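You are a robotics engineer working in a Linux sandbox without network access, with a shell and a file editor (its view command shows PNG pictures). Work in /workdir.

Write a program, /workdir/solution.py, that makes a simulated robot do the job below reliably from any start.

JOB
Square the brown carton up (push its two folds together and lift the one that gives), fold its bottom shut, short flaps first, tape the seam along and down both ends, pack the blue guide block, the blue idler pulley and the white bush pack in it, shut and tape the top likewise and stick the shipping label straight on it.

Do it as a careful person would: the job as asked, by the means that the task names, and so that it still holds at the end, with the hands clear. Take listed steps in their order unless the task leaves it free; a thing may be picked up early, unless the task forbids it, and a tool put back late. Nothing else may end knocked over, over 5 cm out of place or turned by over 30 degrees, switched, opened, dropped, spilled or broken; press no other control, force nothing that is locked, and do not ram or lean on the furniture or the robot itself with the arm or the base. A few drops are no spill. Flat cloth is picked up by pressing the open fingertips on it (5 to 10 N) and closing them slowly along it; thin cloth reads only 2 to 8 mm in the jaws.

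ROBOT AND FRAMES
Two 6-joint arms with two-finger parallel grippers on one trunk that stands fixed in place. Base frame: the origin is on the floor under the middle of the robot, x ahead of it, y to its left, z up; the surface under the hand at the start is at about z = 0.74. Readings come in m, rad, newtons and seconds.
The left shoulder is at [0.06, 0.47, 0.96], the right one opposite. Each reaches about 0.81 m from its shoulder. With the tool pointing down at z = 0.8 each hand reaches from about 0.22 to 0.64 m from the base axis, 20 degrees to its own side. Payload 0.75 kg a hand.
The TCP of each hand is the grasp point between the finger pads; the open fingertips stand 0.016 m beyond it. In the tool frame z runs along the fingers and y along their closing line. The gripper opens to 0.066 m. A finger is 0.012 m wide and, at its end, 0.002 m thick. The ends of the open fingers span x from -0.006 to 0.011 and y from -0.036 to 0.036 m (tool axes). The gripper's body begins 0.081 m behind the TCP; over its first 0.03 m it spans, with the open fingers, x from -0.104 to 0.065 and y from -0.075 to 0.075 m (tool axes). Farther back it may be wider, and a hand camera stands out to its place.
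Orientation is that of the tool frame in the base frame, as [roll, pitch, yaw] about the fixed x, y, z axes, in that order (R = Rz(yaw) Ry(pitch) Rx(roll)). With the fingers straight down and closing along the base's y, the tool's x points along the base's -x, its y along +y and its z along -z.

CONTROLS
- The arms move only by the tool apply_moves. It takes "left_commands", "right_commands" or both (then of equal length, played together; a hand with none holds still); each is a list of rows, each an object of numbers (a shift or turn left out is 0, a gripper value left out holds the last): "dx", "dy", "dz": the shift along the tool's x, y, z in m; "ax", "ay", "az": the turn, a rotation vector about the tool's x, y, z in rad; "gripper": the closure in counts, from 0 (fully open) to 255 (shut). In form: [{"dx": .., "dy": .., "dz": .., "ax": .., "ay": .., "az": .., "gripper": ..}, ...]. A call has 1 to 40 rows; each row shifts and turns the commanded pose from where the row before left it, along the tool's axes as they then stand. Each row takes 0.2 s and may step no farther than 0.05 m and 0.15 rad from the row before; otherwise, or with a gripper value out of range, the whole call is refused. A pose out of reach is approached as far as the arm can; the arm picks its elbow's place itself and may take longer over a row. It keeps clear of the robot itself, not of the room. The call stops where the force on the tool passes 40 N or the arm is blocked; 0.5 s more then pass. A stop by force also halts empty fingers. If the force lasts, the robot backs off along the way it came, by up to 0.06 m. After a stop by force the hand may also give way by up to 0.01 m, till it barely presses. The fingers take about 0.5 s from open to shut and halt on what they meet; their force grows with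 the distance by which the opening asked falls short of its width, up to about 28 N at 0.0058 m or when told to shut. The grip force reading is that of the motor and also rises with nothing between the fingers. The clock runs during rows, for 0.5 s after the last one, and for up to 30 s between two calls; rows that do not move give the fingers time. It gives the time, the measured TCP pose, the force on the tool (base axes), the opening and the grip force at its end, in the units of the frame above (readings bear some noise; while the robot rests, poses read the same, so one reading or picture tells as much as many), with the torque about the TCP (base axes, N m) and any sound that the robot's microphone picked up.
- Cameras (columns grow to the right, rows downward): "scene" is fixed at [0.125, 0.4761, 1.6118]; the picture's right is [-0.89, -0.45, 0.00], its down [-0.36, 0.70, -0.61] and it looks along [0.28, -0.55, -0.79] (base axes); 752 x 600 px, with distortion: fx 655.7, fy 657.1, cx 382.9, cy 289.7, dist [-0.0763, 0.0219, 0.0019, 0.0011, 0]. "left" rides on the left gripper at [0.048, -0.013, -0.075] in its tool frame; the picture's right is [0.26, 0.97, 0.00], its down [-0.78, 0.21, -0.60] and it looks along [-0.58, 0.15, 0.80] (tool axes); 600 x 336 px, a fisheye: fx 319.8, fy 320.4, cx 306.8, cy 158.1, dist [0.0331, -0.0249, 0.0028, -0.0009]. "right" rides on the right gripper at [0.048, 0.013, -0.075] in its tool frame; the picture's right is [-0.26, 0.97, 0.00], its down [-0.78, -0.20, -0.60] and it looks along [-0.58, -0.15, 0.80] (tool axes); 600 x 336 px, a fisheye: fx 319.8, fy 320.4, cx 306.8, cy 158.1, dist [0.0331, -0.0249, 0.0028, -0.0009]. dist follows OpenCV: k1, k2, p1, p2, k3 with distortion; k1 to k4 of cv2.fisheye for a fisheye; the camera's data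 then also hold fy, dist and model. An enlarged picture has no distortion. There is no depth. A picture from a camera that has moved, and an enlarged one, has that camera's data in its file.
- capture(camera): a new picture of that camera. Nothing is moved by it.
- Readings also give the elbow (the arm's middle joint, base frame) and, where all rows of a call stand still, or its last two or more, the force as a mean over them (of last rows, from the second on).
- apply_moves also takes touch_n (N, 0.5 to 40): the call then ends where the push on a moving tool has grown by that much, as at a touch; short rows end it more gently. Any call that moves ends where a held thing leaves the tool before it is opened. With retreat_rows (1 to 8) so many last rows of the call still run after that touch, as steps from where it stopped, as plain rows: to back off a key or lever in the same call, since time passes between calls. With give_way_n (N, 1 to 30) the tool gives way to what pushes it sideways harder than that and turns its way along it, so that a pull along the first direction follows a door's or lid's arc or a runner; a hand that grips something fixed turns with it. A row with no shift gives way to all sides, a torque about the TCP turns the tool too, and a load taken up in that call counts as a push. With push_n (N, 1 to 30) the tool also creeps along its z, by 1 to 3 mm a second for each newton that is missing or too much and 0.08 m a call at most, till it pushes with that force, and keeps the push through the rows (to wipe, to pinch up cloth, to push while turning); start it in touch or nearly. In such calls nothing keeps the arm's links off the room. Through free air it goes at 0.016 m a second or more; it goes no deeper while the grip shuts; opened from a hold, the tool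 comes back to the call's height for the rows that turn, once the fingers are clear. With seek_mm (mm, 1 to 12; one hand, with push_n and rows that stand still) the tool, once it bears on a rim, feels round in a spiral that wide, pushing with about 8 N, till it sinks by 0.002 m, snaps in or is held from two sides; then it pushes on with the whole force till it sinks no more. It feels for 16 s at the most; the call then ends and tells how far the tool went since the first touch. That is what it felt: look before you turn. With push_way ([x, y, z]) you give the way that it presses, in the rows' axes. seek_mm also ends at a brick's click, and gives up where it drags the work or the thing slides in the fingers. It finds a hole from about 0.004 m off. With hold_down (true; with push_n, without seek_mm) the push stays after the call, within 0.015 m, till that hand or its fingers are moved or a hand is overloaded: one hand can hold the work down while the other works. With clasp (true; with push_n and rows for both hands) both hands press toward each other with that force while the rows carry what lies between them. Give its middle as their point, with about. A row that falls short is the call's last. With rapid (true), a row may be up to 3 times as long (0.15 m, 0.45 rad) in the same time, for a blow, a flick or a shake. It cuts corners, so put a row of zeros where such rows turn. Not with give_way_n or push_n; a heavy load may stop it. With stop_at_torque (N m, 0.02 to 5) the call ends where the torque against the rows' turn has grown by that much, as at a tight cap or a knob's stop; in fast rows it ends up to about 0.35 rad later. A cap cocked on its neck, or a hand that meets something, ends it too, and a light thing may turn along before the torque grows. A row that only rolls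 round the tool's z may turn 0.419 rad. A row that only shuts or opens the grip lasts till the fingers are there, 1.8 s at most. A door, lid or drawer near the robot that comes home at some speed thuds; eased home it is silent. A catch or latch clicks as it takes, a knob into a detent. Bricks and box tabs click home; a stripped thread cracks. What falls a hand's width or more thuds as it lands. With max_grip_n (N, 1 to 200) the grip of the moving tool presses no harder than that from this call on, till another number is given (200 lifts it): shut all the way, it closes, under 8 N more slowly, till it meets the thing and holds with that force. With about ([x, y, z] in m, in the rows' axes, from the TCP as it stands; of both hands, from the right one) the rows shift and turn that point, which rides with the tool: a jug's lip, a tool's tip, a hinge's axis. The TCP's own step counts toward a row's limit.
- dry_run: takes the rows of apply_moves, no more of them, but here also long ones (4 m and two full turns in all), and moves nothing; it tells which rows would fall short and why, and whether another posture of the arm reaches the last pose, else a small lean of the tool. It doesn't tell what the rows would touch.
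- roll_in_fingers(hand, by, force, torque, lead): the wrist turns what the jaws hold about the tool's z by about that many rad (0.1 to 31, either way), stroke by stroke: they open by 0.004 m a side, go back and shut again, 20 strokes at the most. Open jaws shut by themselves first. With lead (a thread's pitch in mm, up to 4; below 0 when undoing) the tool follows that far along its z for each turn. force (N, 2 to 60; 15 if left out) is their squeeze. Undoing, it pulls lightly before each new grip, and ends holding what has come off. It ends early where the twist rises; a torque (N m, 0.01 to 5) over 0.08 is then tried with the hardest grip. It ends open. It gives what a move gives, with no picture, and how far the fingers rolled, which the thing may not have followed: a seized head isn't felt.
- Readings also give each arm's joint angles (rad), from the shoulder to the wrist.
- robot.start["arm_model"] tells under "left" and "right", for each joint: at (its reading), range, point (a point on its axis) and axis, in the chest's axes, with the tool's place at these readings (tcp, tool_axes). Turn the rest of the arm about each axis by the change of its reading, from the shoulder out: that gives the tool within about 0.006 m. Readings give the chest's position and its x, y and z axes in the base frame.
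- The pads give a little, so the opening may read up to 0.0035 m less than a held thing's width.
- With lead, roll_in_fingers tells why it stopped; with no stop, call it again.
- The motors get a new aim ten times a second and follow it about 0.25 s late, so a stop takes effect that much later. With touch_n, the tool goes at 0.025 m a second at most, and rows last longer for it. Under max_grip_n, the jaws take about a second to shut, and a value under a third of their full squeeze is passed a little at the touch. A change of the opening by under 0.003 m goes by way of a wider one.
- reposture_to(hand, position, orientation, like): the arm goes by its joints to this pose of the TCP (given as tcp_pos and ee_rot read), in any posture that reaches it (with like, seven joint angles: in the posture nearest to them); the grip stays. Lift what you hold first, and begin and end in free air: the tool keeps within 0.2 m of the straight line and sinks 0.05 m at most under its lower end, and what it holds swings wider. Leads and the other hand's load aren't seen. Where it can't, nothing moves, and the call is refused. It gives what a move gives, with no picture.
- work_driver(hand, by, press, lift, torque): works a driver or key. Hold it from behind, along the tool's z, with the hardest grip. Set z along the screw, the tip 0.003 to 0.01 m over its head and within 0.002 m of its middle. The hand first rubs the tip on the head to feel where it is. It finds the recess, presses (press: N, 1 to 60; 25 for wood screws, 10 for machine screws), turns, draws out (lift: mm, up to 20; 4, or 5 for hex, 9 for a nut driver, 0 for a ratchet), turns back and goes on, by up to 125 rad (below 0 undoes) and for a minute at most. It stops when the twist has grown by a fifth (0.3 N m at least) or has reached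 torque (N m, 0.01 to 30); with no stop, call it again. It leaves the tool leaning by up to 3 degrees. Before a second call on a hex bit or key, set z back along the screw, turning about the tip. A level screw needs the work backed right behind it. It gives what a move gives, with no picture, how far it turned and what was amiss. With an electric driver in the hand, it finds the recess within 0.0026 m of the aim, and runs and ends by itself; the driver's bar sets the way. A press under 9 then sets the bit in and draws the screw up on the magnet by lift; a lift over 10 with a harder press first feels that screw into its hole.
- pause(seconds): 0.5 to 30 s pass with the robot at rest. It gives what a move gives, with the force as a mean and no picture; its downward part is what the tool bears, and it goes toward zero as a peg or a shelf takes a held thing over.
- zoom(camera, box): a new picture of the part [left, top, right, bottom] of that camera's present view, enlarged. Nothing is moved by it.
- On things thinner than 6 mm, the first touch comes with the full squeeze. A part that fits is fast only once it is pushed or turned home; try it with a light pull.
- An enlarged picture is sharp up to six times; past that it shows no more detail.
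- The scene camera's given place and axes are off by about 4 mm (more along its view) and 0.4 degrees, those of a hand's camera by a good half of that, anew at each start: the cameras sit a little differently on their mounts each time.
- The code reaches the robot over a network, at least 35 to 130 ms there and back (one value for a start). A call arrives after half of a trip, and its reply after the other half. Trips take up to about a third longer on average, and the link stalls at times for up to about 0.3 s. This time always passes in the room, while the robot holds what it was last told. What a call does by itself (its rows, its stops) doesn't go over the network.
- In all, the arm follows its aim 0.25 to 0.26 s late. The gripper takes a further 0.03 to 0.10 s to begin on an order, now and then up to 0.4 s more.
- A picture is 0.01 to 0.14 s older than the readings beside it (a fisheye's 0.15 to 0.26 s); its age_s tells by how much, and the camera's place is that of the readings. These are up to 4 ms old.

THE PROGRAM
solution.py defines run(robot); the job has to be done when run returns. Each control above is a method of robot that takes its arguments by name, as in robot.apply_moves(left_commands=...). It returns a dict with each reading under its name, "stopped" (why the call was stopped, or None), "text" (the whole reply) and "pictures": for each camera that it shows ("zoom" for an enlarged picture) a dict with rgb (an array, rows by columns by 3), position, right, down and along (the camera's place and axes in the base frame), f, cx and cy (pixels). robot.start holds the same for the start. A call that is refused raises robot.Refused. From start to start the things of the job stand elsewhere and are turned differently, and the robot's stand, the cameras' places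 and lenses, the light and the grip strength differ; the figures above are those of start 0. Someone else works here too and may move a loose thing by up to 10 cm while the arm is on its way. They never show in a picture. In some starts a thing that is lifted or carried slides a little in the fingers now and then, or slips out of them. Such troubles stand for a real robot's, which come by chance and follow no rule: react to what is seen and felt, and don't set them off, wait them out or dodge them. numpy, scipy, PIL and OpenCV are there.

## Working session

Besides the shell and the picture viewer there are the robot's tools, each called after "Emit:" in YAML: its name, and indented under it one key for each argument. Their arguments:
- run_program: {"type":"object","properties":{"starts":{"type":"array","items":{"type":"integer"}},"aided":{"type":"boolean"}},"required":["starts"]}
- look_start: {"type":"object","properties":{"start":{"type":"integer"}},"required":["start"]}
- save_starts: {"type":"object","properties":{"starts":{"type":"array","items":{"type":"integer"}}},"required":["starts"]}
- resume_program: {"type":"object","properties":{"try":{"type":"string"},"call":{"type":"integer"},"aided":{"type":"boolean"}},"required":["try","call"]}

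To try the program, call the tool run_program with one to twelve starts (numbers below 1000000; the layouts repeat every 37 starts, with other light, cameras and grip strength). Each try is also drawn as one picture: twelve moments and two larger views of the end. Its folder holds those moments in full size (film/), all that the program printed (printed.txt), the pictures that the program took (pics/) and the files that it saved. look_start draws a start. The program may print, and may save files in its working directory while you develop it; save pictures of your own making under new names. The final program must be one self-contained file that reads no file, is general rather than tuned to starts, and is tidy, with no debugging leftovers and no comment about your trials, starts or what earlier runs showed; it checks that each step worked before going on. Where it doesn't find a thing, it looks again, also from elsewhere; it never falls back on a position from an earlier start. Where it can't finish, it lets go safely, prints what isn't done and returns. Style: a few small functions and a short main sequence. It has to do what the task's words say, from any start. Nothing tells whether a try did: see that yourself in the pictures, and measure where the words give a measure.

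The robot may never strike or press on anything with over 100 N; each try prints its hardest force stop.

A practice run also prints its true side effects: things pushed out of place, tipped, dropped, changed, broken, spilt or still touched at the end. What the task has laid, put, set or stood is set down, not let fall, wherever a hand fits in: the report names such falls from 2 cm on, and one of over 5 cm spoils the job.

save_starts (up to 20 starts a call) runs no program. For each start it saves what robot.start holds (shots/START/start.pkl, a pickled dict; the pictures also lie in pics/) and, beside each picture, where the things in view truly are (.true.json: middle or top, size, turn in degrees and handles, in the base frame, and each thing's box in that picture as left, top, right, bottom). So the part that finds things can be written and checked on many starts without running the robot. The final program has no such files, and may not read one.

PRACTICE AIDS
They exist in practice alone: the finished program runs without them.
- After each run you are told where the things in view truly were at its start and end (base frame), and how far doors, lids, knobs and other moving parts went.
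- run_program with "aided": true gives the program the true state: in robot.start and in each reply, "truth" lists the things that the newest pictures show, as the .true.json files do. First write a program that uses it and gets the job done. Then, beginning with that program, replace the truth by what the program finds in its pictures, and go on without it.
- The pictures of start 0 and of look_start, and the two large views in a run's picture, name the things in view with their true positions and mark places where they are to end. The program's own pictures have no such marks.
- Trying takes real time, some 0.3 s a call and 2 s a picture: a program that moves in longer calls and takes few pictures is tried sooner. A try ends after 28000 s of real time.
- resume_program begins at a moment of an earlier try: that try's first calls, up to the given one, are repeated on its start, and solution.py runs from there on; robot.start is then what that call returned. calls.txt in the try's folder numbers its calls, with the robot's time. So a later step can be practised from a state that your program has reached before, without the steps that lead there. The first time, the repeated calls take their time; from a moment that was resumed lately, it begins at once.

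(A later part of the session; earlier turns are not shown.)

Emit:
run_program:
  starts: [156,157,158,159,160,161,162,163,164,165,166,167]

```text
start 156: the program ran to its end; ended at 1486 s after 592 calls; force stops 1, the hardest at 59 N; side effects: none; picture: runs/127_start156/film.png
truly, at the start (base frame, m): brown carton middle [0.463, -0.121, 0.742], turned -95.0 degrees; blue guide block middle [0.334, 0.073, 0.754], turned -71.0 degrees; brown carton inside top [0.419, -0.117, 0.828], turned -95.0 degrees; blue idler pulley middle [0.316, 0.175, 0.753], turned -105.0 degrees; white bush pack middle [0.403, 0.222, 0.755], turned 66.0 degrees; shipping label middle [0.527, 0.203, 0.815], turned -95.0 degrees; brown carton left bottom flap middle [0.377, -0.079, 0.749], turned to 0.0 degrees (shut 90.0, open 0.0); brown carton front bottom flap middle [0.37, -0.113, 0.742], turned to 0.0 degrees (shut 90.0, open 0.0); brown carton left wall middle [0.466, -0.086, 0.749], turned to 2.0 degrees (shut 90.0, open 0.0); brown carton back bottom flap middle [0.355, -0.282, 0.752], turned to 0.0 degrees (shut 90.0, open 0.0); brown carton back wall middle [0.449, -0.29, 0.752], turned to 178.0 degrees (shut 90.0, open 0.0); brown carton left top flap middle [0.556, -0.094, 0.749], turned to 0.0 degrees (shut 90.0, open 0.0); brown carton front top flap middle [0.557, -0.129, 0.742], turned to 0.0 degrees (shut 90.0, open 0.0); label feeder middle [0.552, 0.201, 0.777], turned -95.0 degrees; brown carton back top flap middle [0.542, -0.298, 0.752], turned to 0.0 degrees (shut 90.0, open 0.0)
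truly, at the end (base frame, m): brown carton middle [0.458, -0.106, 0.792], turned -51.0 degrees; shipping label middle [0.423, -0.135, 0.845], turned -141.0 degrees; brown carton right top flap middle [0.44, -0.224, 0.839], turned to 90.2 degrees (shut 90.0, open 0.0); brown carton back top flap middle [0.358, -0.19, 0.843], turned to 90.1 degrees (shut 90.0, open 0.0); red tape gun middle [0.488, -0.572, 0.769], turned 20.0 degrees; brown carton right wall middle [0.467, -0.257, 0.792], turned to 88.8 degrees (shut 90.0, open 0.0); brown carton back wall middle [0.324, -0.217, 0.792], turned to 91.2 degrees (shut 90.0, open 0.0); brown carton front top flap middle [0.424, -0.133, 0.843], turned to 90.3 degrees (shut 90.0, open 0.0); brown carton left top flap middle [0.343, -0.099, 0.838], turned to 91.8 degrees (shut 90.0, open 0.0)
truly, parts that move: brown carton left bottom flap turns from 90 (shut) to 0 (open) degrees: 0 at the start, 0 to 150.9 on the way, 89.7 at the end; brown carton front bottom flap turns from 90 (shut) to 0 (open) degrees: 0 at the start, 0 to 90.4 on the way, 90 at the end; brown carton left wall turns from 90 (shut) to 0 (open) degrees: 2 at the start, 2 to 135 on the way, 88.8 at the end; brown carton back bottom flap turns from 90 (shut) to 0 (open) degrees: 0 at the start, 0 to 90.5 on the way, 90 at the end; brown carton back wall turns from 90 (shut) to 0 (open) degrees: 178 at the start, 45 to 178 on the way, 91.2 at the end; brown carton left top flap turns from 90 (shut) to 0 (open) degrees: 0 at the start, 0 to 150.6 on the way, 91.8 at the end; brown carton front top flap turns from 90 (shut) to 0 (open) degrees: 0 at the start, 0 to 90.4 on the way, 90.3 at the end; brown carton back top flap turns from 90 (shut) to 0 (open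) degrees: 0 at the start, -0.5 to 90.3 on the way, 90.1 at the end

start 157: the program ran to its end; ended at 1321 s after 526 calls; force stops 0; side effects: none; picture: runs/127_start157/film.png
truly, at the start (base frame, m): brown carton middle [0.457, -0.167, 0.742], turned -99.0 degrees; blue guide block middle [0.442, 0.02, 0.754], turned -86.0 degrees; brown carton inside top [0.413, -0.161, 0.829], turned -99.0 degrees; blue idler pulley middle [0.422, 0.248, 0.753], turned 8.0 degrees; white bush pack middle [0.354, 0.153, 0.755], turned -24.0 degrees; shipping label middle [0.583, 0.036, 0.815], turned -98.0 degrees; brown carton front bottom flap middle [0.364, -0.153, 0.742], turned to 0.0 degrees (shut 90.0, open 0.0); brown carton left bottom flap middle [0.373, -0.119, 0.749], turned to 0.0 degrees (shut 90.0, open 0.0); brown carton back bottom flap middle [0.338, -0.321, 0.752], turned to 0.0 degrees (shut 90.0, open 0.0); brown carton left wall middle [0.462, -0.133, 0.749], turned to 2.0 degrees (shut 90.0, open 0.0); brown carton back wall middle [0.431, -0.335, 0.752], turned to 178.0 degrees (shut 90.0, open 0.0); brown carton right bottom flap middle [0.337, -0.356, 0.745], turned to -0.0 degrees (shut 90.0, open 0.0); label feeder middle [0.609, 0.032, 0.777], turned -98.0 degrees; brown carton right wall middle [0.426, -0.37, 0.745], turned to 2.0 degrees (shut 90.0, open 0.0); brown carton left top flap middle [0.551, -0.146, 0.749], turned to 0.0 degrees (shut 90.0, open 0.0); brown carton front top flap middle [0.55, -0.182, 0.742], turned to 0.0 degrees (shut 90.0, open 0.0)
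truly, at the end (base frame, m): brown carton middle [0.46, -0.106, 0.792], turned -53.0 degrees; shipping label middle [0.427, -0.137, 0.845], turned -143.0 degrees; brown carton right top flap middle [0.439, -0.223, 0.839], turned to 90.0 degrees (shut 90.0, open 0.0); brown carton back top flap middle [0.358, -0.188, 0.843], turned to 90.1 degrees (shut 90.0, open 0.0); brown carton right wall middle [0.466, -0.257, 0.792], turned to 88.8 degrees (shut 90.0, open 0.0); brown carton back wall middle [0.324, -0.214, 0.792], turned to 91.2 degrees (shut 90.0, open 0.0); red tape gun middle [0.548, -0.539, 0.769], turned 27.0 degrees; brown carton front top flap middle [0.426, -0.133, 0.843], turned to 90.3 degrees (shut 90.0, open 0.0); brown carton left top flap middle [0.345, -0.097, 0.838], turned to 92.2 degrees (shut 90.0, open 0.0)
truly, parts that move: brown carton front bottom flap turns from 90 (shut) to 0 (open) degrees: 0 at the start, 0 to 90.3 on the way, 90 at the end; brown carton left bottom flap turns from 90 (shut) to 0 (open) degrees: 0 at the start, 0 to 150.4 on the way, 89.7 at the end; brown carton back bottom flap turns from 90 (shut) to 0 (open) degrees: 0 at the start, 0 to 90.4 on the way, 90 at the end; brown carton left wall turns from 90 (shut) to 0 (open) degrees: 2 at the start, 2 to 135 on the way, 88.8 at the end; brown carton back wall turns from 90 (shut) to 0 (open) degrees: 178 at the start, 45 to 178 on the way, 91.2 at the end; brown carton right bottom flap turns from 90 (shut) to 0 (open) degrees: -0 at the start, -0 to 155.9 on the way, 89.7 at the end; brown carton right wall turns from 90 (shut) to 0 (open) degrees: 2 at the start, 2 to 135 on the way, 88.8 at the end; brown carton left top flap turns from 90 (shut) to 0 (open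) degrees: 0 at the start, 0 to 151.1 on the way, 92.2 at the end

start 158: the program ran to its end; ended at 1383 s after 570 calls; force stops 0; side effects: none; picture: runs/127_start158/film.png
truly, at the start (base frame, m): brown carton middle [0.463, -0.055, 0.742], turned -71.0 degrees; blue guide block middle [0.474, 0.188, 0.754], turned -166.0 degrees; brown carton inside top [0.421, -0.07, 0.828], turned -71.0 degrees; blue idler pulley middle [0.444, 0.338, 0.753], turned -171.0 degrees; white bush pack middle [0.34, 0.189, 0.755], turned 127.0 degrees; shipping label middle [0.634, 0.123, 0.815], turned -105.0 degrees; brown carton left bottom flap middle [0.367, -0.051, 0.749], turned to 0.0 degrees (shut 90.0, open 0.0); brown carton front bottom flap middle [0.374, -0.086, 0.742], turned to 0.0 degrees (shut 90.0, open 0.0); brown carton left wall middle [0.452, -0.022, 0.749], turned to 2.0 degrees (shut 90.0, open 0.0); brown carton back bottom flap middle [0.429, -0.246, 0.752], turned to 0.0 degrees (shut 90.0, open 0.0); brown carton back wall middle [0.518, -0.216, 0.752], turned to 178.0 degrees (shut 90.0, open 0.0); brown carton left top flap middle [0.537, 0.007, 0.749], turned to 0.0 degrees (shut 90.0, open 0.0); brown carton front top flap middle [0.552, -0.025, 0.742], turned to 0.0 degrees (shut 90.0, open 0.0); brown carton back top flap middle [0.607, -0.186, 0.752], turned to 0.0 degrees (shut 90.0, open 0.0); label feeder middle [0.659, 0.116, 0.777], turned -105.0 degrees
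truly, at the end (base frame, m): brown carton middle [0.46, -0.11, 0.792], turned -53.0 degrees; shipping label middle [0.426, -0.144, 0.845], turned -144.0 degrees; brown carton right top flap middle [0.439, -0.227, 0.839], turned to 90.2 degrees (shut 90.0, open 0.0); brown carton back top flap middle [0.358, -0.192, 0.843], turned to 90.0 degrees (shut 90.0, open 0.0); brown carton right wall middle [0.465, -0.261, 0.792], turned to 88.8 degrees (shut 90.0, open 0.0); brown carton back wall middle [0.324, -0.218, 0.792], turned to 91.2 degrees (shut 90.0, open 0.0); brown carton front top flap middle [0.425, -0.136, 0.843], turned to 90.3 degrees (shut 90.0, open 0.0); red tape gun middle [0.608, -0.465, 0.769], turned -2.0 degrees; brown carton left top flap middle [0.345, -0.101, 0.838], turned to 91.5 degrees (shut 90.0, open 0.0)
truly, parts that move: brown carton left bottom flap turns from 90 (shut) to 0 (open) degrees: 0 at the start, 0 to 150 on the way, 89.8 at the end; brown carton front bottom flap turns from 90 (shut) to 0 (open) degrees: 0 at the start, 0 to 90.4 on the way, 90 at the end; brown carton left wall turns from 90 (shut) to 0 (open) degrees: 2 at the start, 2 to 134.9 on the way, 88.8 at the end; brown carton back bottom flap turns from 90 (shut) to 0 (open) degrees: 0 at the start, 0 to 90.5 on the way, 90 at the end; brown carton back wall turns from 90 (shut) to 0 (open) degrees: 178 at the start, 45.1 to 178 on the way, 91.2 at the end; brown carton left top flap turns from 90 (shut) to 0 (open) degrees: 0 at the start, 0 to 150.2 on the way, 91.5 at the end; brown carton front top flap turns from 90 (shut) to 0 (open) degrees: 0 at the start, -0.2 to 90.4 on the way, 90.3 at the end; brown carton back top flap turns from 90 (shut) to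 0 (open) degrees: 0 at the start, -1.5 to 90.3 on the way, 90 at the end

start 159: the program ran to its end; ended at 1198 s after 476 calls; force stops 0; side effects: none; picture: runs/127_start159/film.png
truly, at the start (base frame, m): brown carton middle [0.42, -0.165, 0.742], turned -90.0 degrees; blue guide block middle [0.381, 0.054, 0.754], turned 40.0 degrees; brown carton inside top [0.375, -0.165, 0.828], turned -90.0 degrees; blue idler pulley middle [0.453, 0.199, 0.753], turned 148.0 degrees; white bush pack middle [0.311, 0.226, 0.755], turned 125.0 degrees; shipping label middle [0.535, 0.07, 0.815], turned -90.0 degrees; brown carton left bottom flap middle [0.33, -0.13, 0.749], turned to 0.0 degrees (shut 90.0, open 0.0); brown carton front bottom flap middle [0.326, -0.165, 0.742], turned to 0.0 degrees (shut 90.0, open 0.0); brown carton left wall middle [0.42, -0.13, 0.749], turned to 2.0 degrees (shut 90.0, open 0.0); label feeder middle [0.561, 0.07, 0.777], turned -90.0 degrees; brown carton left top flap middle [0.51, -0.13, 0.749], turned to 0.0 degrees (shut 90.0, open 0.0); brown carton back bottom flap middle [0.326, -0.335, 0.752], turned to 0.0 degrees (shut 90.0, open 0.0); brown carton front top flap middle [0.514, -0.165, 0.742], turned to 0.0 degrees (shut 90.0, open 0.0); brown carton back wall middle [0.42, -0.335, 0.752], turned to 178.0 degrees (shut 90.0, open 0.0); brown carton right bottom flap middle [0.33, -0.37, 0.745], turned to -0.0 degrees (shut 90.0, open 0.0); brown carton right wall middle [0.42, -0.37, 0.745], turned to 2.0 degrees (shut 90.0, open 0.0)
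truly, at the end (base frame, m): brown carton middle [0.471, -0.107, 0.792], turned -54.0 degrees; shipping label middle [0.438, -0.133, 0.845], turned -143.0 degrees; red tape gun middle [0.435, -0.593, 0.769], turned 13.0 degrees; brown carton right top flap middle [0.448, -0.224, 0.839], turned to 90.1 degrees (shut 90.0, open 0.0); brown carton back top flap middle [0.368, -0.187, 0.843], turned to 90.1 degrees (shut 90.0, open 0.0); brown carton right wall middle [0.474, -0.258, 0.792], turned to 88.8 degrees (shut 90.0, open 0.0); brown carton back wall middle [0.333, -0.213, 0.792], turned to 91.2 degrees (shut 90.0, open 0.0); brown carton front top flap middle [0.436, -0.132, 0.843], turned to 90.3 degrees (shut 90.0, open 0.0); brown carton left top flap middle [0.356, -0.096, 0.838], turned to 92.0 degrees (shut 90.0, open 0.0)
truly, parts that move: brown carton left bottom flap turns from 90 (shut) to 0 (open) degrees: 0 at the start, 0 to 151.2 on the way, 89.8 at the end; brown carton front bottom flap turns from 90 (shut) to 0 (open) degrees: 0 at the start, 0 to 90.4 on the way, 90 at the end; brown carton left wall turns from 90 (shut) to 0 (open) degrees: 2 at the start, 2 to 135 on the way, 88.8 at the end; brown carton left top flap turns from 90 (shut) to 0 (open) degrees: 0 at the start, 0 to 150.9 on the way, 92 at the end; brown carton back bottom flap turns from 90 (shut) to 0 (open) degrees: 0 at the start, 0 to 90.5 on the way, 90 at the end; brown carton front top flap turns from 90 (shut) to 0 (open) degrees: 0 at the start, -0.4 to 90.4 on the way, 90.3 at the end; brown carton back wall turns from 90 (shut) to 0 (open) degrees: 178 at the start, 45 to 178 on the way, 91.2 at the end; brown carton right bottom flap turns from 90 (shut) to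 0 (open) degrees: -0 at the start, -0 to 157.3 on the way, 89.7 at the end

start 160: the program ran to its end; ended at 1300 s after 485 calls; force stops 2, the hardest at 40 N; side effects: none; picture: runs/127_start160/film.png
truly, at the start (base frame, m): brown carton middle [0.419, -0.089, 0.742], turned -67.0 degrees; blue guide block middle [0.339, 0.104, 0.754], turned -111.0 degrees; brown carton inside top [0.378, -0.107, 0.828], turned -67.0 degrees; blue idler pulley middle [0.307, 0.222, 0.753], turned -176.0 degrees; white bush pack middle [0.421, 0.218, 0.755], turned 84.0 degrees; shipping label middle [0.609, 0.112, 0.815], turned -72.0 degrees; brown carton left bottom flap middle [0.323, -0.092, 0.749], turned to 0.0 degrees (shut 90.0, open 0.0); brown carton left top flap middle [0.488, -0.022, 0.749], turned to 0.0 degrees (shut 90.0, open 0.0); brown carton front bottom flap middle [0.333, -0.126, 0.742], turned to 0.0 degrees (shut 90.0, open 0.0); brown carton left wall middle [0.405, -0.057, 0.749], turned to 2.0 degrees (shut 90.0, open 0.0); label feeder middle [0.634, 0.12, 0.777], turned -72.0 degrees; brown carton front top flap middle [0.506, -0.053, 0.742], turned to 0.0 degrees (shut 90.0, open 0.0); brown carton back bottom flap middle [0.399, -0.282, 0.752], turned to 0.0 degrees (shut 90.0, open 0.0); brown carton back wall middle [0.486, -0.246, 0.752], turned to 178.0 degrees (shut 90.0, open 0.0); brown carton back top flap middle [0.572, -0.209, 0.752], turned to 0.0 degrees (shut 90.0, open 0.0)
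truly, at the end (base frame, m): brown carton middle [0.429, -0.079, 0.792], turned -51.0 degrees; blue guide block middle [0.406, -0.12, 0.76], turned -142.0 degrees; brown carton inside top [0.361, -0.134, 0.748], turned -51.0 degrees; blue idler pulley middle [0.41, -0.211, 0.76], turned 178.0 degrees; white bush pack middle [0.344, -0.152, 0.759], turned -50.0 degrees; shipping label middle [0.609, 0.112, 0.815], turned -72.0 degrees; brown carton back top flap middle [0.297, -0.191, 0.887], turned to 0.4 degrees (shut 90.0, open 0.0); brown carton right top flap middle [0.438, -0.229, 0.882], turned to 1.4 degrees (shut 90.0, open 0.0); brown carton back wall middle [0.296, -0.191, 0.793], turned to 91.6 degrees (shut 90.0, open 0.0); brown carton right wall middle [0.439, -0.23, 0.793], turned to 88.4 degrees (shut 90.0, open 0.0); brown carton front top flap middle [0.429, -0.079, 0.886], turned to -0.9 degrees (shut 90.0, open 0.0); brown carton left top flap middle [0.313, -0.072, 0.853], turned to 71.7 degrees (shut 90.0, open 0.0); brown carton right bottom flap middle [0.411, -0.197, 0.746], turned to 89.7 degrees (shut 90.0, open 0.0); brown carton back bottom flap middle [0.33, -0.164, 0.742], turned to 89.9 degrees (shut 90.0, open 0.0); brown carton front bottom flap middle [0.395, -0.106, 0.742], turned to 89.9 degrees (shut 90.0, open 0.0); red tape gun middle [0.479, -0.611, 0.769], turned 0.0 degrees
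truly, parts that move: brown carton left bottom flap turns from 90 (shut) to 0 (open) degrees: 0 at the start, 0 to 148.4 on the way, 89.7 at the end; brown carton left top flap turns from 90 (shut) to 0 (open) degrees: 0 at the start, 0 to 119.2 on the way, 71.7 at the end; brown carton front bottom flap turns from 90 (shut) to 0 (open) degrees: 0 at the start, 0 to 90.4 on the way, 89.9 at the end; brown carton left wall turns from 90 (shut) to 0 (open) degrees: 2 at the start, 2 to 134.9 on the way, 88.4 at the end; brown carton front top flap turns from 90 (shut) to 0 (open) degrees: 0 at the start, -1.1 to 2.7 on the way, -0.9 at the end; brown carton back bottom flap turns from 90 (shut) to 0 (open) degrees: 0 at the start, 0 to 90.4 on the way, 89.9 at the end; brown carton back wall turns from 90 (shut) to 0 (open) degrees: 178 at the start, 45.1 to 178 on the way, 91.6 at the end; brown carton back top flap turns from 90 (shut) to 0 (open) degrees: 0 at the start, -1 to 1.6 on the way, 0.4 at the end
Could not fold the short top flaps: the flaps jam.
Could not fold the short top flaps: the flaps jam.
Not done: fold the short top flaps, fold the long top flaps, tape the top, stick the label on, put the tape gun back.

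start 161: the program ran to its end; ended at 1245 s after 509 calls; force stops 0; side effects: none; picture: runs/127_start161/film.png
truly, at the start (base frame, m): brown carton middle [0.354, -0.172, 0.742], turned 7.0 degrees; blue guide block middle [0.335, 0.077, 0.754], turned 50.0 degrees; brown carton inside top [0.359, -0.217, 0.828], turned 7.0 degrees; blue idler pulley middle [0.42, 0.301, 0.753], turned 165.0 degrees; white bush pack middle [0.368, 0.185, 0.755], turned 169.0 degrees; shipping label middle [0.546, 0.1, 0.815], turned -70.0 degrees; brown carton left wall middle [0.319, -0.176, 0.749], turned to 2.0 degrees (shut 90.0, open 0.0); brown carton left top flap middle [0.309, -0.087, 0.749], turned to 0.0 degrees (shut 90.0, open 0.0); brown carton left bottom flap middle [0.33, -0.266, 0.749], turned to 0.0 degrees (shut 90.0, open 0.0); brown carton front top flap middle [0.343, -0.079, 0.742], turned to 0.0 degrees (shut 90.0, open 0.0); brown carton front bottom flap middle [0.365, -0.265, 0.742], turned to 0.0 degrees (shut 90.0, open 0.0); brown carton back wall middle [0.523, -0.152, 0.752], turned to 178.0 degrees (shut 90.0, open 0.0); brown carton back top flap middle [0.512, -0.059, 0.752], turned to 0.0 degrees (shut 90.0, open 0.0); brown carton back bottom flap middle [0.534, -0.245, 0.752], turned to 0.0 degrees (shut 90.0, open 0.0); brown carton right top flap middle [0.547, -0.059, 0.745], turned to -0.0 degrees (shut 90.0, open 0.0); label feeder middle [0.571, 0.109, 0.777], turned -70.0 degrees
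truly, at the end (base frame, m): brown carton middle [0.464, -0.104, 0.792], turned -53.0 degrees; shipping label middle [0.427, -0.131, 0.845], turned -142.0 degrees; red tape gun middle [0.411, -0.455, 0.769], turned 17.0 degrees; brown carton right top flap middle [0.442, -0.221, 0.839], turned to 90.1 degrees (shut 90.0, open 0.0); brown carton back top flap middle [0.362, -0.185, 0.843], turned to 90.0 degrees (shut 90.0, open 0.0); brown carton right wall middle [0.469, -0.255, 0.792], turned to 88.8 degrees (shut 90.0, open 0.0); brown carton back wall middle [0.327, -0.211, 0.792], turned to 91.2 degrees (shut 90.0, open 0.0); brown carton front top flap middle [0.429, -0.13, 0.843], turned to 90.3 degrees (shut 90.0, open 0.0); brown carton left top flap middle [0.349, -0.094, 0.838], turned to 92.0 degrees (shut 90.0, open 0.0)
truly, parts that move: brown carton left wall turns from 90 (shut) to 0 (open) degrees: 2 at the start, 2 to 135 on the way, 88.8 at the end; brown carton left top flap turns from 90 (shut) to 0 (open) degrees: 0 at the start, 0 to 150.9 on the way, 92 at the end; brown carton left bottom flap turns from 90 (shut) to 0 (open) degrees: 0 at the start, 0 to 149.8 on the way, 89.7 at the end; brown carton front top flap turns from 90 (shut) to 0 (open) degrees: 0 at the start, -1.1 to 90.4 on the way, 90.3 at the end; brown carton front bottom flap turns from 90 (shut) to 0 (open) degrees: 0 at the start, 0 to 90.3 on the way, 90 at the end; brown carton back wall turns from 90 (shut) to 0 (open) degrees: 178 at the start, 45 to 178 on the way, 91.2 at the end; brown carton back top flap turns from 90 (shut) to 0 (open) degrees: 0 at the start, -0.9 to 90.3 on the way, 90 at the end; brown carton back bottom flap turns from 90 (shut) to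 0 (open) degrees: 0 at the start, 0 to 90.5 on the way, 90 at the end

start 162: the program ran to its end; ended at 1257 s after 504 calls; force stops 0; side effects: none; picture: runs/127_start162/film.png
truly, at the start (base frame, m): brown carton middle [0.42, -0.065, 0.742], turned -90.0 degrees; blue guide block middle [0.345, 0.125, 0.754], turned -87.0 degrees; brown carton inside top [0.375, -0.065, 0.828], turned -90.0 degrees; blue idler pulley middle [0.286, 0.278, 0.753], turned -169.0 degrees; white bush pack middle [0.446, 0.267, 0.755], turned -21.0 degrees; shipping label middle [0.535, 0.17, 0.815], turned -90.0 degrees; brown carton front bottom flap middle [0.326, -0.065, 0.742], turned to 0.0 degrees (shut 90.0, open 0.0); brown carton left bottom flap middle [0.33, -0.03, 0.749], turned to 0.0 degrees (shut 90.0, open 0.0); brown carton left wall middle [0.42, -0.03, 0.749], turned to 2.0 degrees (shut 90.0, open 0.0); brown carton back bottom flap middle [0.326, -0.235, 0.752], turned to 0.0 degrees (shut 90.0, open 0.0); label feeder middle [0.561, 0.17, 0.777], turned -90.0 degrees; brown carton back wall middle [0.42, -0.235, 0.752], turned to 178.0 degrees (shut 90.0, open 0.0); brown carton left top flap middle [0.51, -0.03, 0.749], turned to 0.0 degrees (shut 90.0, open 0.0); brown carton front top flap middle [0.514, -0.065, 0.742], turned to 0.0 degrees (shut 90.0, open 0.0); brown carton back top flap middle [0.514, -0.235, 0.752], turned to 0.0 degrees (shut 90.0, open 0.0)
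truly, at the end (base frame, m): brown carton middle [0.461, -0.103, 0.792], turned -52.0 degrees; shipping label middle [0.424, -0.131, 0.845], turned -142.0 degrees; red tape gun middle [0.437, -0.485, 0.769], turned 9.0 degrees; brown carton right top flap middle [0.442, -0.222, 0.836], turned to 94.0 degrees (shut 90.0, open 0.0); brown carton back top flap middle [0.362, -0.189, 0.843], turned to 90.1 degrees (shut 90.0, open 0.0); brown carton back wall middle [0.329, -0.216, 0.792], turned to 92.2 degrees (shut 90.0, open 0.0); brown carton right wall middle [0.47, -0.255, 0.792], turned to 87.8 degrees (shut 90.0, open 0.0); brown carton front top flap middle [0.427, -0.13, 0.843], turned to 90.3 degrees (shut 90.0, open 0.0); brown carton left top flap middle [0.347, -0.097, 0.837], turned to 92.3 degrees (shut 90.0, open 0.0)
truly, parts that move: brown carton front bottom flap turns from 90 (shut) to 0 (open) degrees: 0 at the start, 0 to 90.4 on the way, 90 at the end; brown carton left bottom flap turns from 90 (shut) to 0 (open) degrees: 0 at the start, 0 to 151.5 on the way, 89.7 at the end; brown carton left wall turns from 90 (shut) to 0 (open) degrees: 2 at the start, 2 to 135 on the way, 87.8 at the end; brown carton back bottom flap turns from 90 (shut) to 0 (open) degrees: 0 at the start, 0 to 90.4 on the way, 90 at the end; brown carton back wall turns from 90 (shut) to 0 (open) degrees: 178 at the start, 45 to 178 on the way, 92.2 at the end; brown carton left top flap turns from 90 (shut) to 0 (open) degrees: 0 at the start, 0 to 151.4 on the way, 92.3 at the end; brown carton front top flap turns from 90 (shut) to 0 (open) degrees: 0 at the start, -0.5 to 90.4 on the way, 90.3 at the end; brown carton back top flap turns from 90 (shut) to 0 (open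) degrees: 0 at the start, -0.6 to 90.4 on the way, 90.1 at the end

start 163: the program ran to its end; ended at 1411 s after 540 calls; force stops 0; side effects: none; picture: runs/127_start163/film.png
truly, at the start (base frame, m): brown carton middle [0.474, -0.139, 0.742], turned -84.0 degrees; blue guide block middle [0.478, 0.048, 0.754], turned -79.0 degrees; brown carton inside top [0.43, -0.144, 0.828], turned -84.0 degrees; blue idler pulley middle [0.378, 0.195, 0.753], turned 120.0 degrees; white bush pack middle [0.456, 0.157, 0.755], turned -85.0 degrees; shipping label middle [0.614, 0.207, 0.815], turned -119.0 degrees; brown carton front bottom flap middle [0.381, -0.148, 0.742], turned to 0.0 degrees (shut 90.0, open 0.0); brown carton left bottom flap middle [0.381, -0.113, 0.749], turned to 0.0 degrees (shut 90.0, open 0.0); brown carton back bottom flap middle [0.398, -0.318, 0.752], turned to 0.0 degrees (shut 90.0, open 0.0); brown carton left wall middle [0.471, -0.104, 0.749], turned to 2.0 degrees (shut 90.0, open 0.0); brown carton back wall middle [0.491, -0.308, 0.752], turned to 178.0 degrees (shut 90.0, open 0.0); brown carton left top flap middle [0.56, -0.095, 0.749], turned to 0.0 degrees (shut 90.0, open 0.0); brown carton front top flap middle [0.568, -0.13, 0.742], turned to 0.0 degrees (shut 90.0, open 0.0); brown carton back top flap middle [0.584, -0.299, 0.752], turned to 0.0 degrees (shut 90.0, open 0.0); red tape gun middle [0.587, -0.496, 0.769], turned 28.0 degrees
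truly, at the end (base frame, m): brown carton middle [0.457, -0.113, 0.792], turned -50.0 degrees; shipping label middle [0.425, -0.146, 0.845], turned -140.0 degrees; brown carton right top flap middle [0.441, -0.229, 0.839], turned to 90.0 degrees (shut 90.0, open 0.0); brown carton back top flap middle [0.357, -0.197, 0.843], turned to 90.0 degrees (shut 90.0, open 0.0); brown carton back wall middle [0.324, -0.225, 0.792], turned to 90.1 degrees (shut 90.0, open 0.0); brown carton right wall middle [0.468, -0.263, 0.792], turned to 89.9 degrees (shut 90.0, open 0.0); brown carton front top flap middle [0.424, -0.141, 0.843], turned to 90.3 degrees (shut 90.0, open 0.0); red tape gun middle [0.585, -0.492, 0.769], turned 28.0 degrees; brown carton left top flap middle [0.34, -0.109, 0.839], turned to 90.0 degrees (shut 90.0, open 0.0)
truly, parts that move: brown carton front bottom flap turns from 90 (shut) to 0 (open) degrees: 0 at the start, 0 to 90.3 on the way, 90 at the end; brown carton left bottom flap turns from 90 (shut) to 0 (open) degrees: 0 at the start, 0 to 150.1 on the way, 89.8 at the end; brown carton back bottom flap turns from 90 (shut) to 0 (open) degrees: 0 at the start, 0 to 90.5 on the way, 90 at the end; brown carton left wall turns from 90 (shut) to 0 (open) degrees: 2 at the start, 2 to 135 on the way, 89.9 at the end; brown carton back wall turns from 90 (shut) to 0 (open) degrees: 178 at the start, 45 to 178 on the way, 90.1 at the end; brown carton left top flap turns from 90 (shut) to 0 (open) degrees: 0 at the start, 0 to 137.1 on the way, 90 at the end; brown carton front top flap turns from 90 (shut) to 0 (open) degrees: 0 at the start, -0.2 to 90.3 on the way, 90.3 at the end; brown carton back top flap turns from 90 (shut) to 0 (open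) degrees: 0 at the start, -2.1 to 90.3 on the way, 90 at the end

start 164: the program ran to its end; ended at 1247 s after 486 calls; force stops 0; side effects: none; picture: runs/127_start164/film.png
truly, at the start (base frame, m): brown carton middle [0.47, -0.065, 0.742], turned -90.0 degrees; blue guide block middle [0.395, 0.125, 0.754], turned -87.0 degrees; brown carton inside top [0.425, -0.065, 0.828], turned -90.0 degrees; blue idler pulley middle [0.314, 0.251, 0.753], turned 6.0 degrees; white bush pack middle [0.502, 0.228, 0.755], turned -177.0 degrees; shipping label middle [0.585, 0.17, 0.815], turned -90.0 degrees; brown carton front bottom flap middle [0.376, -0.065, 0.742], turned to 0.0 degrees (shut 90.0, open 0.0); brown carton left bottom flap middle [0.38, -0.03, 0.749], turned to 0.0 degrees (shut 90.0, open 0.0); brown carton back bottom flap middle [0.376, -0.235, 0.752], turned to 0.0 degrees (shut 90.0, open 0.0); brown carton left wall middle [0.47, -0.03, 0.749], turned to 2.0 degrees (shut 90.0, open 0.0); brown carton back wall middle [0.47, -0.235, 0.752], turned to 178.0 degrees (shut 90.0, open 0.0); brown carton left top flap middle [0.56, -0.03, 0.749], turned to 0.0 degrees (shut 90.0, open 0.0); brown carton front top flap middle [0.564, -0.065, 0.742], turned to 0.0 degrees (shut 90.0, open 0.0); brown carton back top flap middle [0.564, -0.235, 0.752], turned to 0.0 degrees (shut 90.0, open 0.0); label feeder middle [0.611, 0.17, 0.777], turned -90.0 degrees
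truly, at the end (base frame, m): brown carton middle [0.464, -0.1, 0.792], turned -51.0 degrees; shipping label middle [0.432, -0.129, 0.845], turned -141.0 degrees; red tape gun middle [0.484, -0.484, 0.769], turned 9.0 degrees; brown carton right top flap middle [0.446, -0.218, 0.839], turned to 90.0 degrees (shut 90.0, open 0.0); brown carton back top flap middle [0.364, -0.185, 0.843], turned to 90.0 degrees (shut 90.0, open 0.0); brown carton back wall middle [0.331, -0.212, 0.792], turned to 91.2 degrees (shut 90.0, open 0.0); brown carton right wall middle [0.474, -0.251, 0.792], turned to 88.8 degrees (shut 90.0, open 0.0); brown carton front top flap middle [0.43, -0.127, 0.843], turned to 90.3 degrees (shut 90.0, open 0.0); brown carton left top flap middle [0.349, -0.094, 0.838], turned to 91.6 degrees (shut 90.0, open 0.0)
truly, parts that move: brown carton front bottom flap turns from 90 (shut) to 0 (open) degrees: 0 at the start, 0 to 90.4 on the way, 90 at the end; brown carton left bottom flap turns from 90 (shut) to 0 (open) degrees: 0 at the start, 0 to 151.4 on the way, 89.7 at the end; brown carton back bottom flap turns from 90 (shut) to 0 (open) degrees: 0 at the start, 0 to 90.5 on the way, 90 at the end; brown carton left wall turns from 90 (shut) to 0 (open) degrees: 2 at the start, 2 to 134.9 on the way, 88.8 at the end; brown carton back wall turns from 90 (shut) to 0 (open) degrees: 178 at the start, 45.1 to 178 on the way, 91.2 at the end; brown carton left top flap turns from 90 (shut) to 0 (open) degrees: 0 at the start, 0 to 150.4 on the way, 91.6 at the end; brown carton front top flap turns from 90 (shut) to 0 (open) degrees: 0 at the start, -0.4 to 90.4 on the way, 90.3 at the end; brown carton back top flap turns from 90 (shut) to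 0 (open) degrees: 0 at the start, -1.5 to 90.3 on the way, 90 at the end

start 165: the program ran to its end; ended at 1254 s after 495 calls; force stops 0; side effects: none; picture: runs/127_start165/film.png
truly, at the start (base frame, m): brown carton middle [0.442, -0.159, 0.742], turned -92.0 degrees; blue guide block middle [0.423, 0.096, 0.754], turned 134.0 degrees; brown carton inside top [0.397, -0.158, 0.828], turned -92.0 degrees; blue idler pulley middle [0.29, 0.136, 0.753], turned -84.0 degrees; white bush pack middle [0.458, 0.234, 0.755], turned -33.0 degrees; shipping label middle [0.587, 0.093, 0.815], turned -121.0 degrees; brown carton left bottom flap middle [0.353, -0.122, 0.749], turned to 0.0 degrees (shut 90.0, open 0.0); brown carton front bottom flap middle [0.348, -0.157, 0.742], turned to 0.0 degrees (shut 90.0, open 0.0); brown carton back bottom flap middle [0.343, -0.326, 0.752], turned to 0.0 degrees (shut 90.0, open 0.0); brown carton left wall middle [0.443, -0.124, 0.749], turned to 2.0 degrees (shut 90.0, open 0.0); brown carton back wall middle [0.437, -0.329, 0.752], turned to 178.0 degrees (shut 90.0, open 0.0); brown carton left top flap middle [0.533, -0.127, 0.749], turned to 0.0 degrees (shut 90.0, open 0.0); brown carton front top flap middle [0.536, -0.162, 0.742], turned to 0.0 degrees (shut 90.0, open 0.0); brown carton back top flap middle [0.53, -0.332, 0.752], turned to 0.0 degrees (shut 90.0, open 0.0); label feeder middle [0.609, 0.079, 0.777], turned -121.0 degrees
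truly, at the end (base frame, m): brown carton middle [0.451, -0.103, 0.792], turned -52.0 degrees; shipping label middle [0.417, -0.132, 0.845], turned -141.0 degrees; brown carton right top flap middle [0.432, -0.222, 0.835], turned to 95.1 degrees (shut 90.0, open 0.0); brown carton back top flap middle [0.352, -0.189, 0.843], turned to 90.2 degrees (shut 90.0, open 0.0); red tape gun middle [0.506, -0.543, 0.769], turned 7.0 degrees; brown carton right wall middle [0.46, -0.255, 0.792], turned to 87.8 degrees (shut 90.0, open 0.0); brown carton back wall middle [0.318, -0.216, 0.792], turned to 92.2 degrees (shut 90.0, open 0.0); brown carton front top flap middle [0.417, -0.13, 0.843], turned to 90.3 degrees (shut 90.0, open 0.0); brown carton left top flap middle [0.337, -0.097, 0.838], turned to 91.2 degrees (shut 90.0, open 0.0)
truly, parts that move: brown carton left bottom flap turns from 90 (shut) to 0 (open) degrees: 0 at the start, 0 to 151.3 on the way, 89.7 at the end; brown carton front bottom flap turns from 90 (shut) to 0 (open) degrees: 0 at the start, 0 to 90.3 on the way, 90 at the end; brown carton back bottom flap turns from 90 (shut) to 0 (open) degrees: 0 at the start, 0 to 90.5 on the way, 90 at the end; brown carton left wall turns from 90 (shut) to 0 (open) degrees: 2 at the start, 2 to 134.9 on the way, 87.8 at the end; brown carton back wall turns from 90 (shut) to 0 (open) degrees: 178 at the start, 45.1 to 178 on the way, 92.2 at the end; brown carton left top flap turns from 90 (shut) to 0 (open) degrees: 0 at the start, 0 to 149.6 on the way, 91.2 at the end; brown carton front top flap turns from 90 (shut) to 0 (open) degrees: 0 at the start, -0.4 to 90.3 on the way, 90.3 at the end; brown carton back top flap turns from 90 (shut) to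 0 (open) degrees: 0 at the start, -0.7 to 90.4 on the way, 90.2 at the end

start 166: the program ran to its end; ended at 1309 s after 535 calls; force stops 0; side effects: none; picture: runs/127_start166/film.png
truly, at the start (base frame, m): brown carton middle [0.432, -0.145, 0.742], turned -83.0 degrees; blue guide block middle [0.393, 0.131, 0.754], turned -91.0 degrees; brown carton inside top [0.388, -0.151, 0.828], turned -83.0 degrees; blue idler pulley middle [0.296, 0.038, 0.753], turned 131.0 degrees; white bush pack middle [0.413, 0.258, 0.755], turned 106.0 degrees; shipping label middle [0.565, 0.106, 0.815], turned -102.0 degrees; brown carton left bottom flap middle [0.339, -0.121, 0.749], turned to 0.0 degrees (shut 90.0, open 0.0); brown carton front bottom flap middle [0.339, -0.156, 0.742], turned to 0.0 degrees (shut 90.0, open 0.0); brown carton left wall middle [0.428, -0.111, 0.749], turned to 2.0 degrees (shut 90.0, open 0.0); label feeder middle [0.59, 0.101, 0.777], turned -102.0 degrees; brown carton back bottom flap middle [0.359, -0.325, 0.752], turned to 0.0 degrees (shut 90.0, open 0.0); brown carton left top flap middle [0.517, -0.1, 0.749], turned to 0.0 degrees (shut 90.0, open 0.0); brown carton back wall middle [0.452, -0.314, 0.752], turned to 178.0 degrees (shut 90.0, open 0.0); brown carton right bottom flap middle [0.367, -0.36, 0.745], turned to -0.0 degrees (shut 90.0, open 0.0); brown carton front top flap middle [0.525, -0.134, 0.742], turned to 0.0 degrees (shut 90.0, open 0.0); brown carton right wall middle [0.456, -0.349, 0.745], turned to 2.0 degrees (shut 90.0, open 0.0)
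truly, at the end (base frame, m): brown carton middle [0.46, -0.11, 0.792], turned -51.0 degrees; shipping label middle [0.425, -0.14, 0.846], turned -141.0 degrees; brown carton right top flap middle [0.443, -0.227, 0.839], turned to 90.0 degrees (shut 90.0, open 0.0); brown carton back top flap middle [0.361, -0.194, 0.843], turned to 90.0 degrees (shut 90.0, open 0.0); red tape gun middle [0.501, -0.509, 0.769], turned 13.0 degrees; brown carton back wall middle [0.327, -0.222, 0.792], turned to 90.8 degrees (shut 90.0, open 0.0); brown carton right wall middle [0.471, -0.26, 0.792], turned to 89.2 degrees (shut 90.0, open 0.0); brown carton front top flap middle [0.427, -0.137, 0.843], turned to 90.3 degrees (shut 90.0, open 0.0); brown carton left top flap middle [0.344, -0.105, 0.838], turned to 91.6 degrees (shut 90.0, open 0.0)
truly, parts that move: brown carton left bottom flap turns from 90 (shut) to 0 (open) degrees: 0 at the start, 0 to 150.8 on the way, 89.8 at the end; brown carton front bottom flap turns from 90 (shut) to 0 (open) degrees: 0 at the start, 0 to 90.5 on the way, 90 at the end; brown carton left wall turns from 90 (shut) to 0 (open) degrees: 2 at the start, 2 to 135 on the way, 89.2 at the end; brown carton back bottom flap turns from 90 (shut) to 0 (open) degrees: 0 at the start, 0 to 90.5 on the way, 90 at the end; brown carton left top flap turns from 90 (shut) to 0 (open) degrees: 0 at the start, 0 to 150.2 on the way, 91.6 at the end; brown carton back wall turns from 90 (shut) to 0 (open) degrees: 178 at the start, 45 to 178 on the way, 90.8 at the end; brown carton right bottom flap turns from 90 (shut) to 0 (open) degrees: -0 at the start, -0 to 155.6 on the way, 89.7 at the end; brown carton front top flap turns from 90 (shut) to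 0 (open) degrees: 0 at the start, -0.7 to 90.4 on the way, 90.3 at the end

start 167: the program ran to its end; ended at 1197 s after 469 calls; force stops 0; side effects: none; picture: runs/127_start167/film.png
truly, at the start (base frame, m): brown carton middle [0.449, -0.067, 0.742], turned -87.0 degrees; blue guide block middle [0.45, 0.16, 0.754], turned -152.0 degrees; brown carton inside top [0.404, -0.07, 0.828], turned -87.0 degrees; blue idler pulley middle [0.389, 0.301, 0.753], turned 26.0 degrees; white bush pack middle [0.511, 0.335, 0.755], turned -12.0 degrees; shipping label middle [0.591, 0.191, 0.815], turned -96.0 degrees; brown carton left bottom flap middle [0.357, -0.037, 0.749], turned to 0.0 degrees (shut 90.0, open 0.0); brown carton front bottom flap middle [0.355, -0.072, 0.742], turned to 0.0 degrees (shut 90.0, open 0.0); brown carton left wall middle [0.447, -0.032, 0.749], turned to 2.0 degrees (shut 90.0, open 0.0); brown carton back bottom flap middle [0.364, -0.242, 0.752], turned to 0.0 degrees (shut 90.0, open 0.0); brown carton right bottom flap middle [0.369, -0.277, 0.745], turned to -0.0 degrees (shut 90.0, open 0.0); brown carton back wall middle [0.457, -0.237, 0.752], turned to 178.0 degrees (shut 90.0, open 0.0); label feeder middle [0.617, 0.188, 0.777], turned -96.0 degrees; brown carton left top flap middle [0.537, -0.028, 0.749], turned to 0.0 degrees (shut 90.0, open 0.0); brown carton front top flap middle [0.543, -0.063, 0.742], turned to 0.0 degrees (shut 90.0, open 0.0); brown carton right wall middle [0.459, -0.272, 0.745], turned to 2.0 degrees (shut 90.0, open 0.0)
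truly, at the end (base frame, m): brown carton middle [0.458, -0.112, 0.792], turned -53.0 degrees; shipping label middle [0.422, -0.142, 0.845], turned -143.0 degrees; brown carton right top flap middle [0.437, -0.229, 0.839], turned to 90.0 degrees (shut 90.0, open 0.0); brown carton back top flap middle [0.356, -0.194, 0.843], turned to 90.1 degrees (shut 90.0, open 0.0); red tape gun middle [0.504, -0.49, 0.769], turned 4.0 degrees; brown carton back wall middle [0.322, -0.22, 0.792], turned to 91.2 degrees (shut 90.0, open 0.0); brown carton right wall middle [0.463, -0.263, 0.792], turned to 88.8 degrees (shut 90.0, open 0.0); brown carton front top flap middle [0.423, -0.138, 0.843], turned to 90.3 degrees (shut 90.0, open 0.0); brown carton left top flap middle [0.343, -0.103, 0.838], turned to 91.1 degrees (shut 90.0, open 0.0)
truly, parts that move: brown carton left bottom flap turns from 90 (shut) to 0 (open) degrees: 0 at the start, 0 to 150.3 on the way, 89.8 at the end; brown carton front bottom flap turns from 90 (shut) to 0 (open) degrees: 0 at the start, 0 to 90.3 on the way, 90 at the end; brown carton left wall turns from 90 (shut) to 0 (open) degrees: 2 at the start, 2 to 135 on the way, 88.8 at the end; brown carton back bottom flap turns from 90 (shut) to 0 (open) degrees: 0 at the start, 0 to 90.4 on the way, 90 at the end; brown carton right bottom flap turns from 90 (shut) to 0 (open) degrees: -0 at the start, -0 to 154.2 on the way, 89.7 at the end; brown carton back wall turns from 90 (shut) to 0 (open) degrees: 178 at the start, 45 to 178 on the way, 91.2 at the end; brown carton left top flap turns from 90 (shut) to 0 (open) degrees: 0 at the start, 0 to 149.4 on the way, 91.1 at the end; brown carton front top flap turns from 90 (shut) to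 0 (open) degrees: 0 at the start, -0.4 to 90.3 on the way, 90.3 at the end
```

```bash
cd /workdir; ls runs/127_start160/ runs/127_start160/film; tail -60 runs/127_start160/calls.txt; cat runs/127_start160/printed.txt; ls runs/127_start160/pics | tail -20
```

```text
runs/127_start160/:
calls.txt
film
film.png
pics
printed.txt
solution.py

runs/127_start160/film:
00_0s.png
01_104s.png
02_203s.png
03_392s.png
04_530s.png
05_705s.png
06_788s.png
07_919s.png
08_1006s.png
09_1128s.png
10_1214s.png
11_1300s.png
426 1085.4 s apply_moves
427 1089.7 s apply_moves
428 1091.1 s apply_moves
429 1116.7 s pause
430 1119.3 s apply_moves
431 1124.4 s apply_moves
432 1125.7 s pause
433 1125.8 s capture
434 1127.5 s pause
435 1127.6 s capture
436 1131.6 s apply_moves
437 1132.8 s pause
438 1133.0 s capture
439 1136.6 s apply_moves
440 1142.5 s apply_moves
441 1145.3 s apply_moves
442 1147.7 s apply_moves
443 1148.9 s apply_moves
444 1151.5 s apply_moves
445 1156.7 s apply_moves
446 1157.9 s pause
447 1158.0 s capture
448 1161.9 s apply_moves
449 1163.2 s pause
450 1163.4 s capture
451 1166.9 s apply_moves
452 1171.8 s apply_moves
453 1176.2 s apply_moves
454 1177.7 s apply_moves
455 1203.3 s pause
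456 1205.9 s apply_moves
457 1210.8 s apply_moves
458 1212.1 s pause
459 1212.2 s capture
460 1213.9 s pause
461 1214.0 s capture
462 1217.9 s apply_moves
463 1219.2 s pause
464 1219.3 s capture
465 1222.9 s apply_moves
466 1229.4 s apply_moves
467 1232.3 s apply_moves
468 1234.7 s apply_moves
469 1235.8 s apply_moves
470 1238.4 s apply_moves
471 1244.3 s apply_moves
472 1245.5 s pause
473 1245.6 s capture
474 1249.6 s apply_moves
475 1250.8 s pause
476 1251.0 s capture
477 1254.4 s apply_moves
478 1259.9 s apply_moves
479 1264.1 s apply_moves
480 1265.5 s apply_moves
481 1291.2 s pause
482 1293.8 s apply_moves
483 1298.7 s apply_moves
484 1299.9 s pause
485 1300.0 s capture
Could not fold the short top flaps: the flaps jam.
Could not fold the short top flaps: the flaps jam.
Not done: fold the short top flaps, fold the long top flaps, tape the top, stick the label on, put the tape gun back.
479_scene.json
479_scene.png
482_right.json
482_right.png
491_scene.json
491_scene.png
494_right.json
494_right.png
503_scene.json
503_scene.png
505_scene.json
505_scene.png
508_right.json
508_right.png
517_scene.json
517_scene.png
520_right.json
520_right.png
529_scene.json
529_scene.png
```

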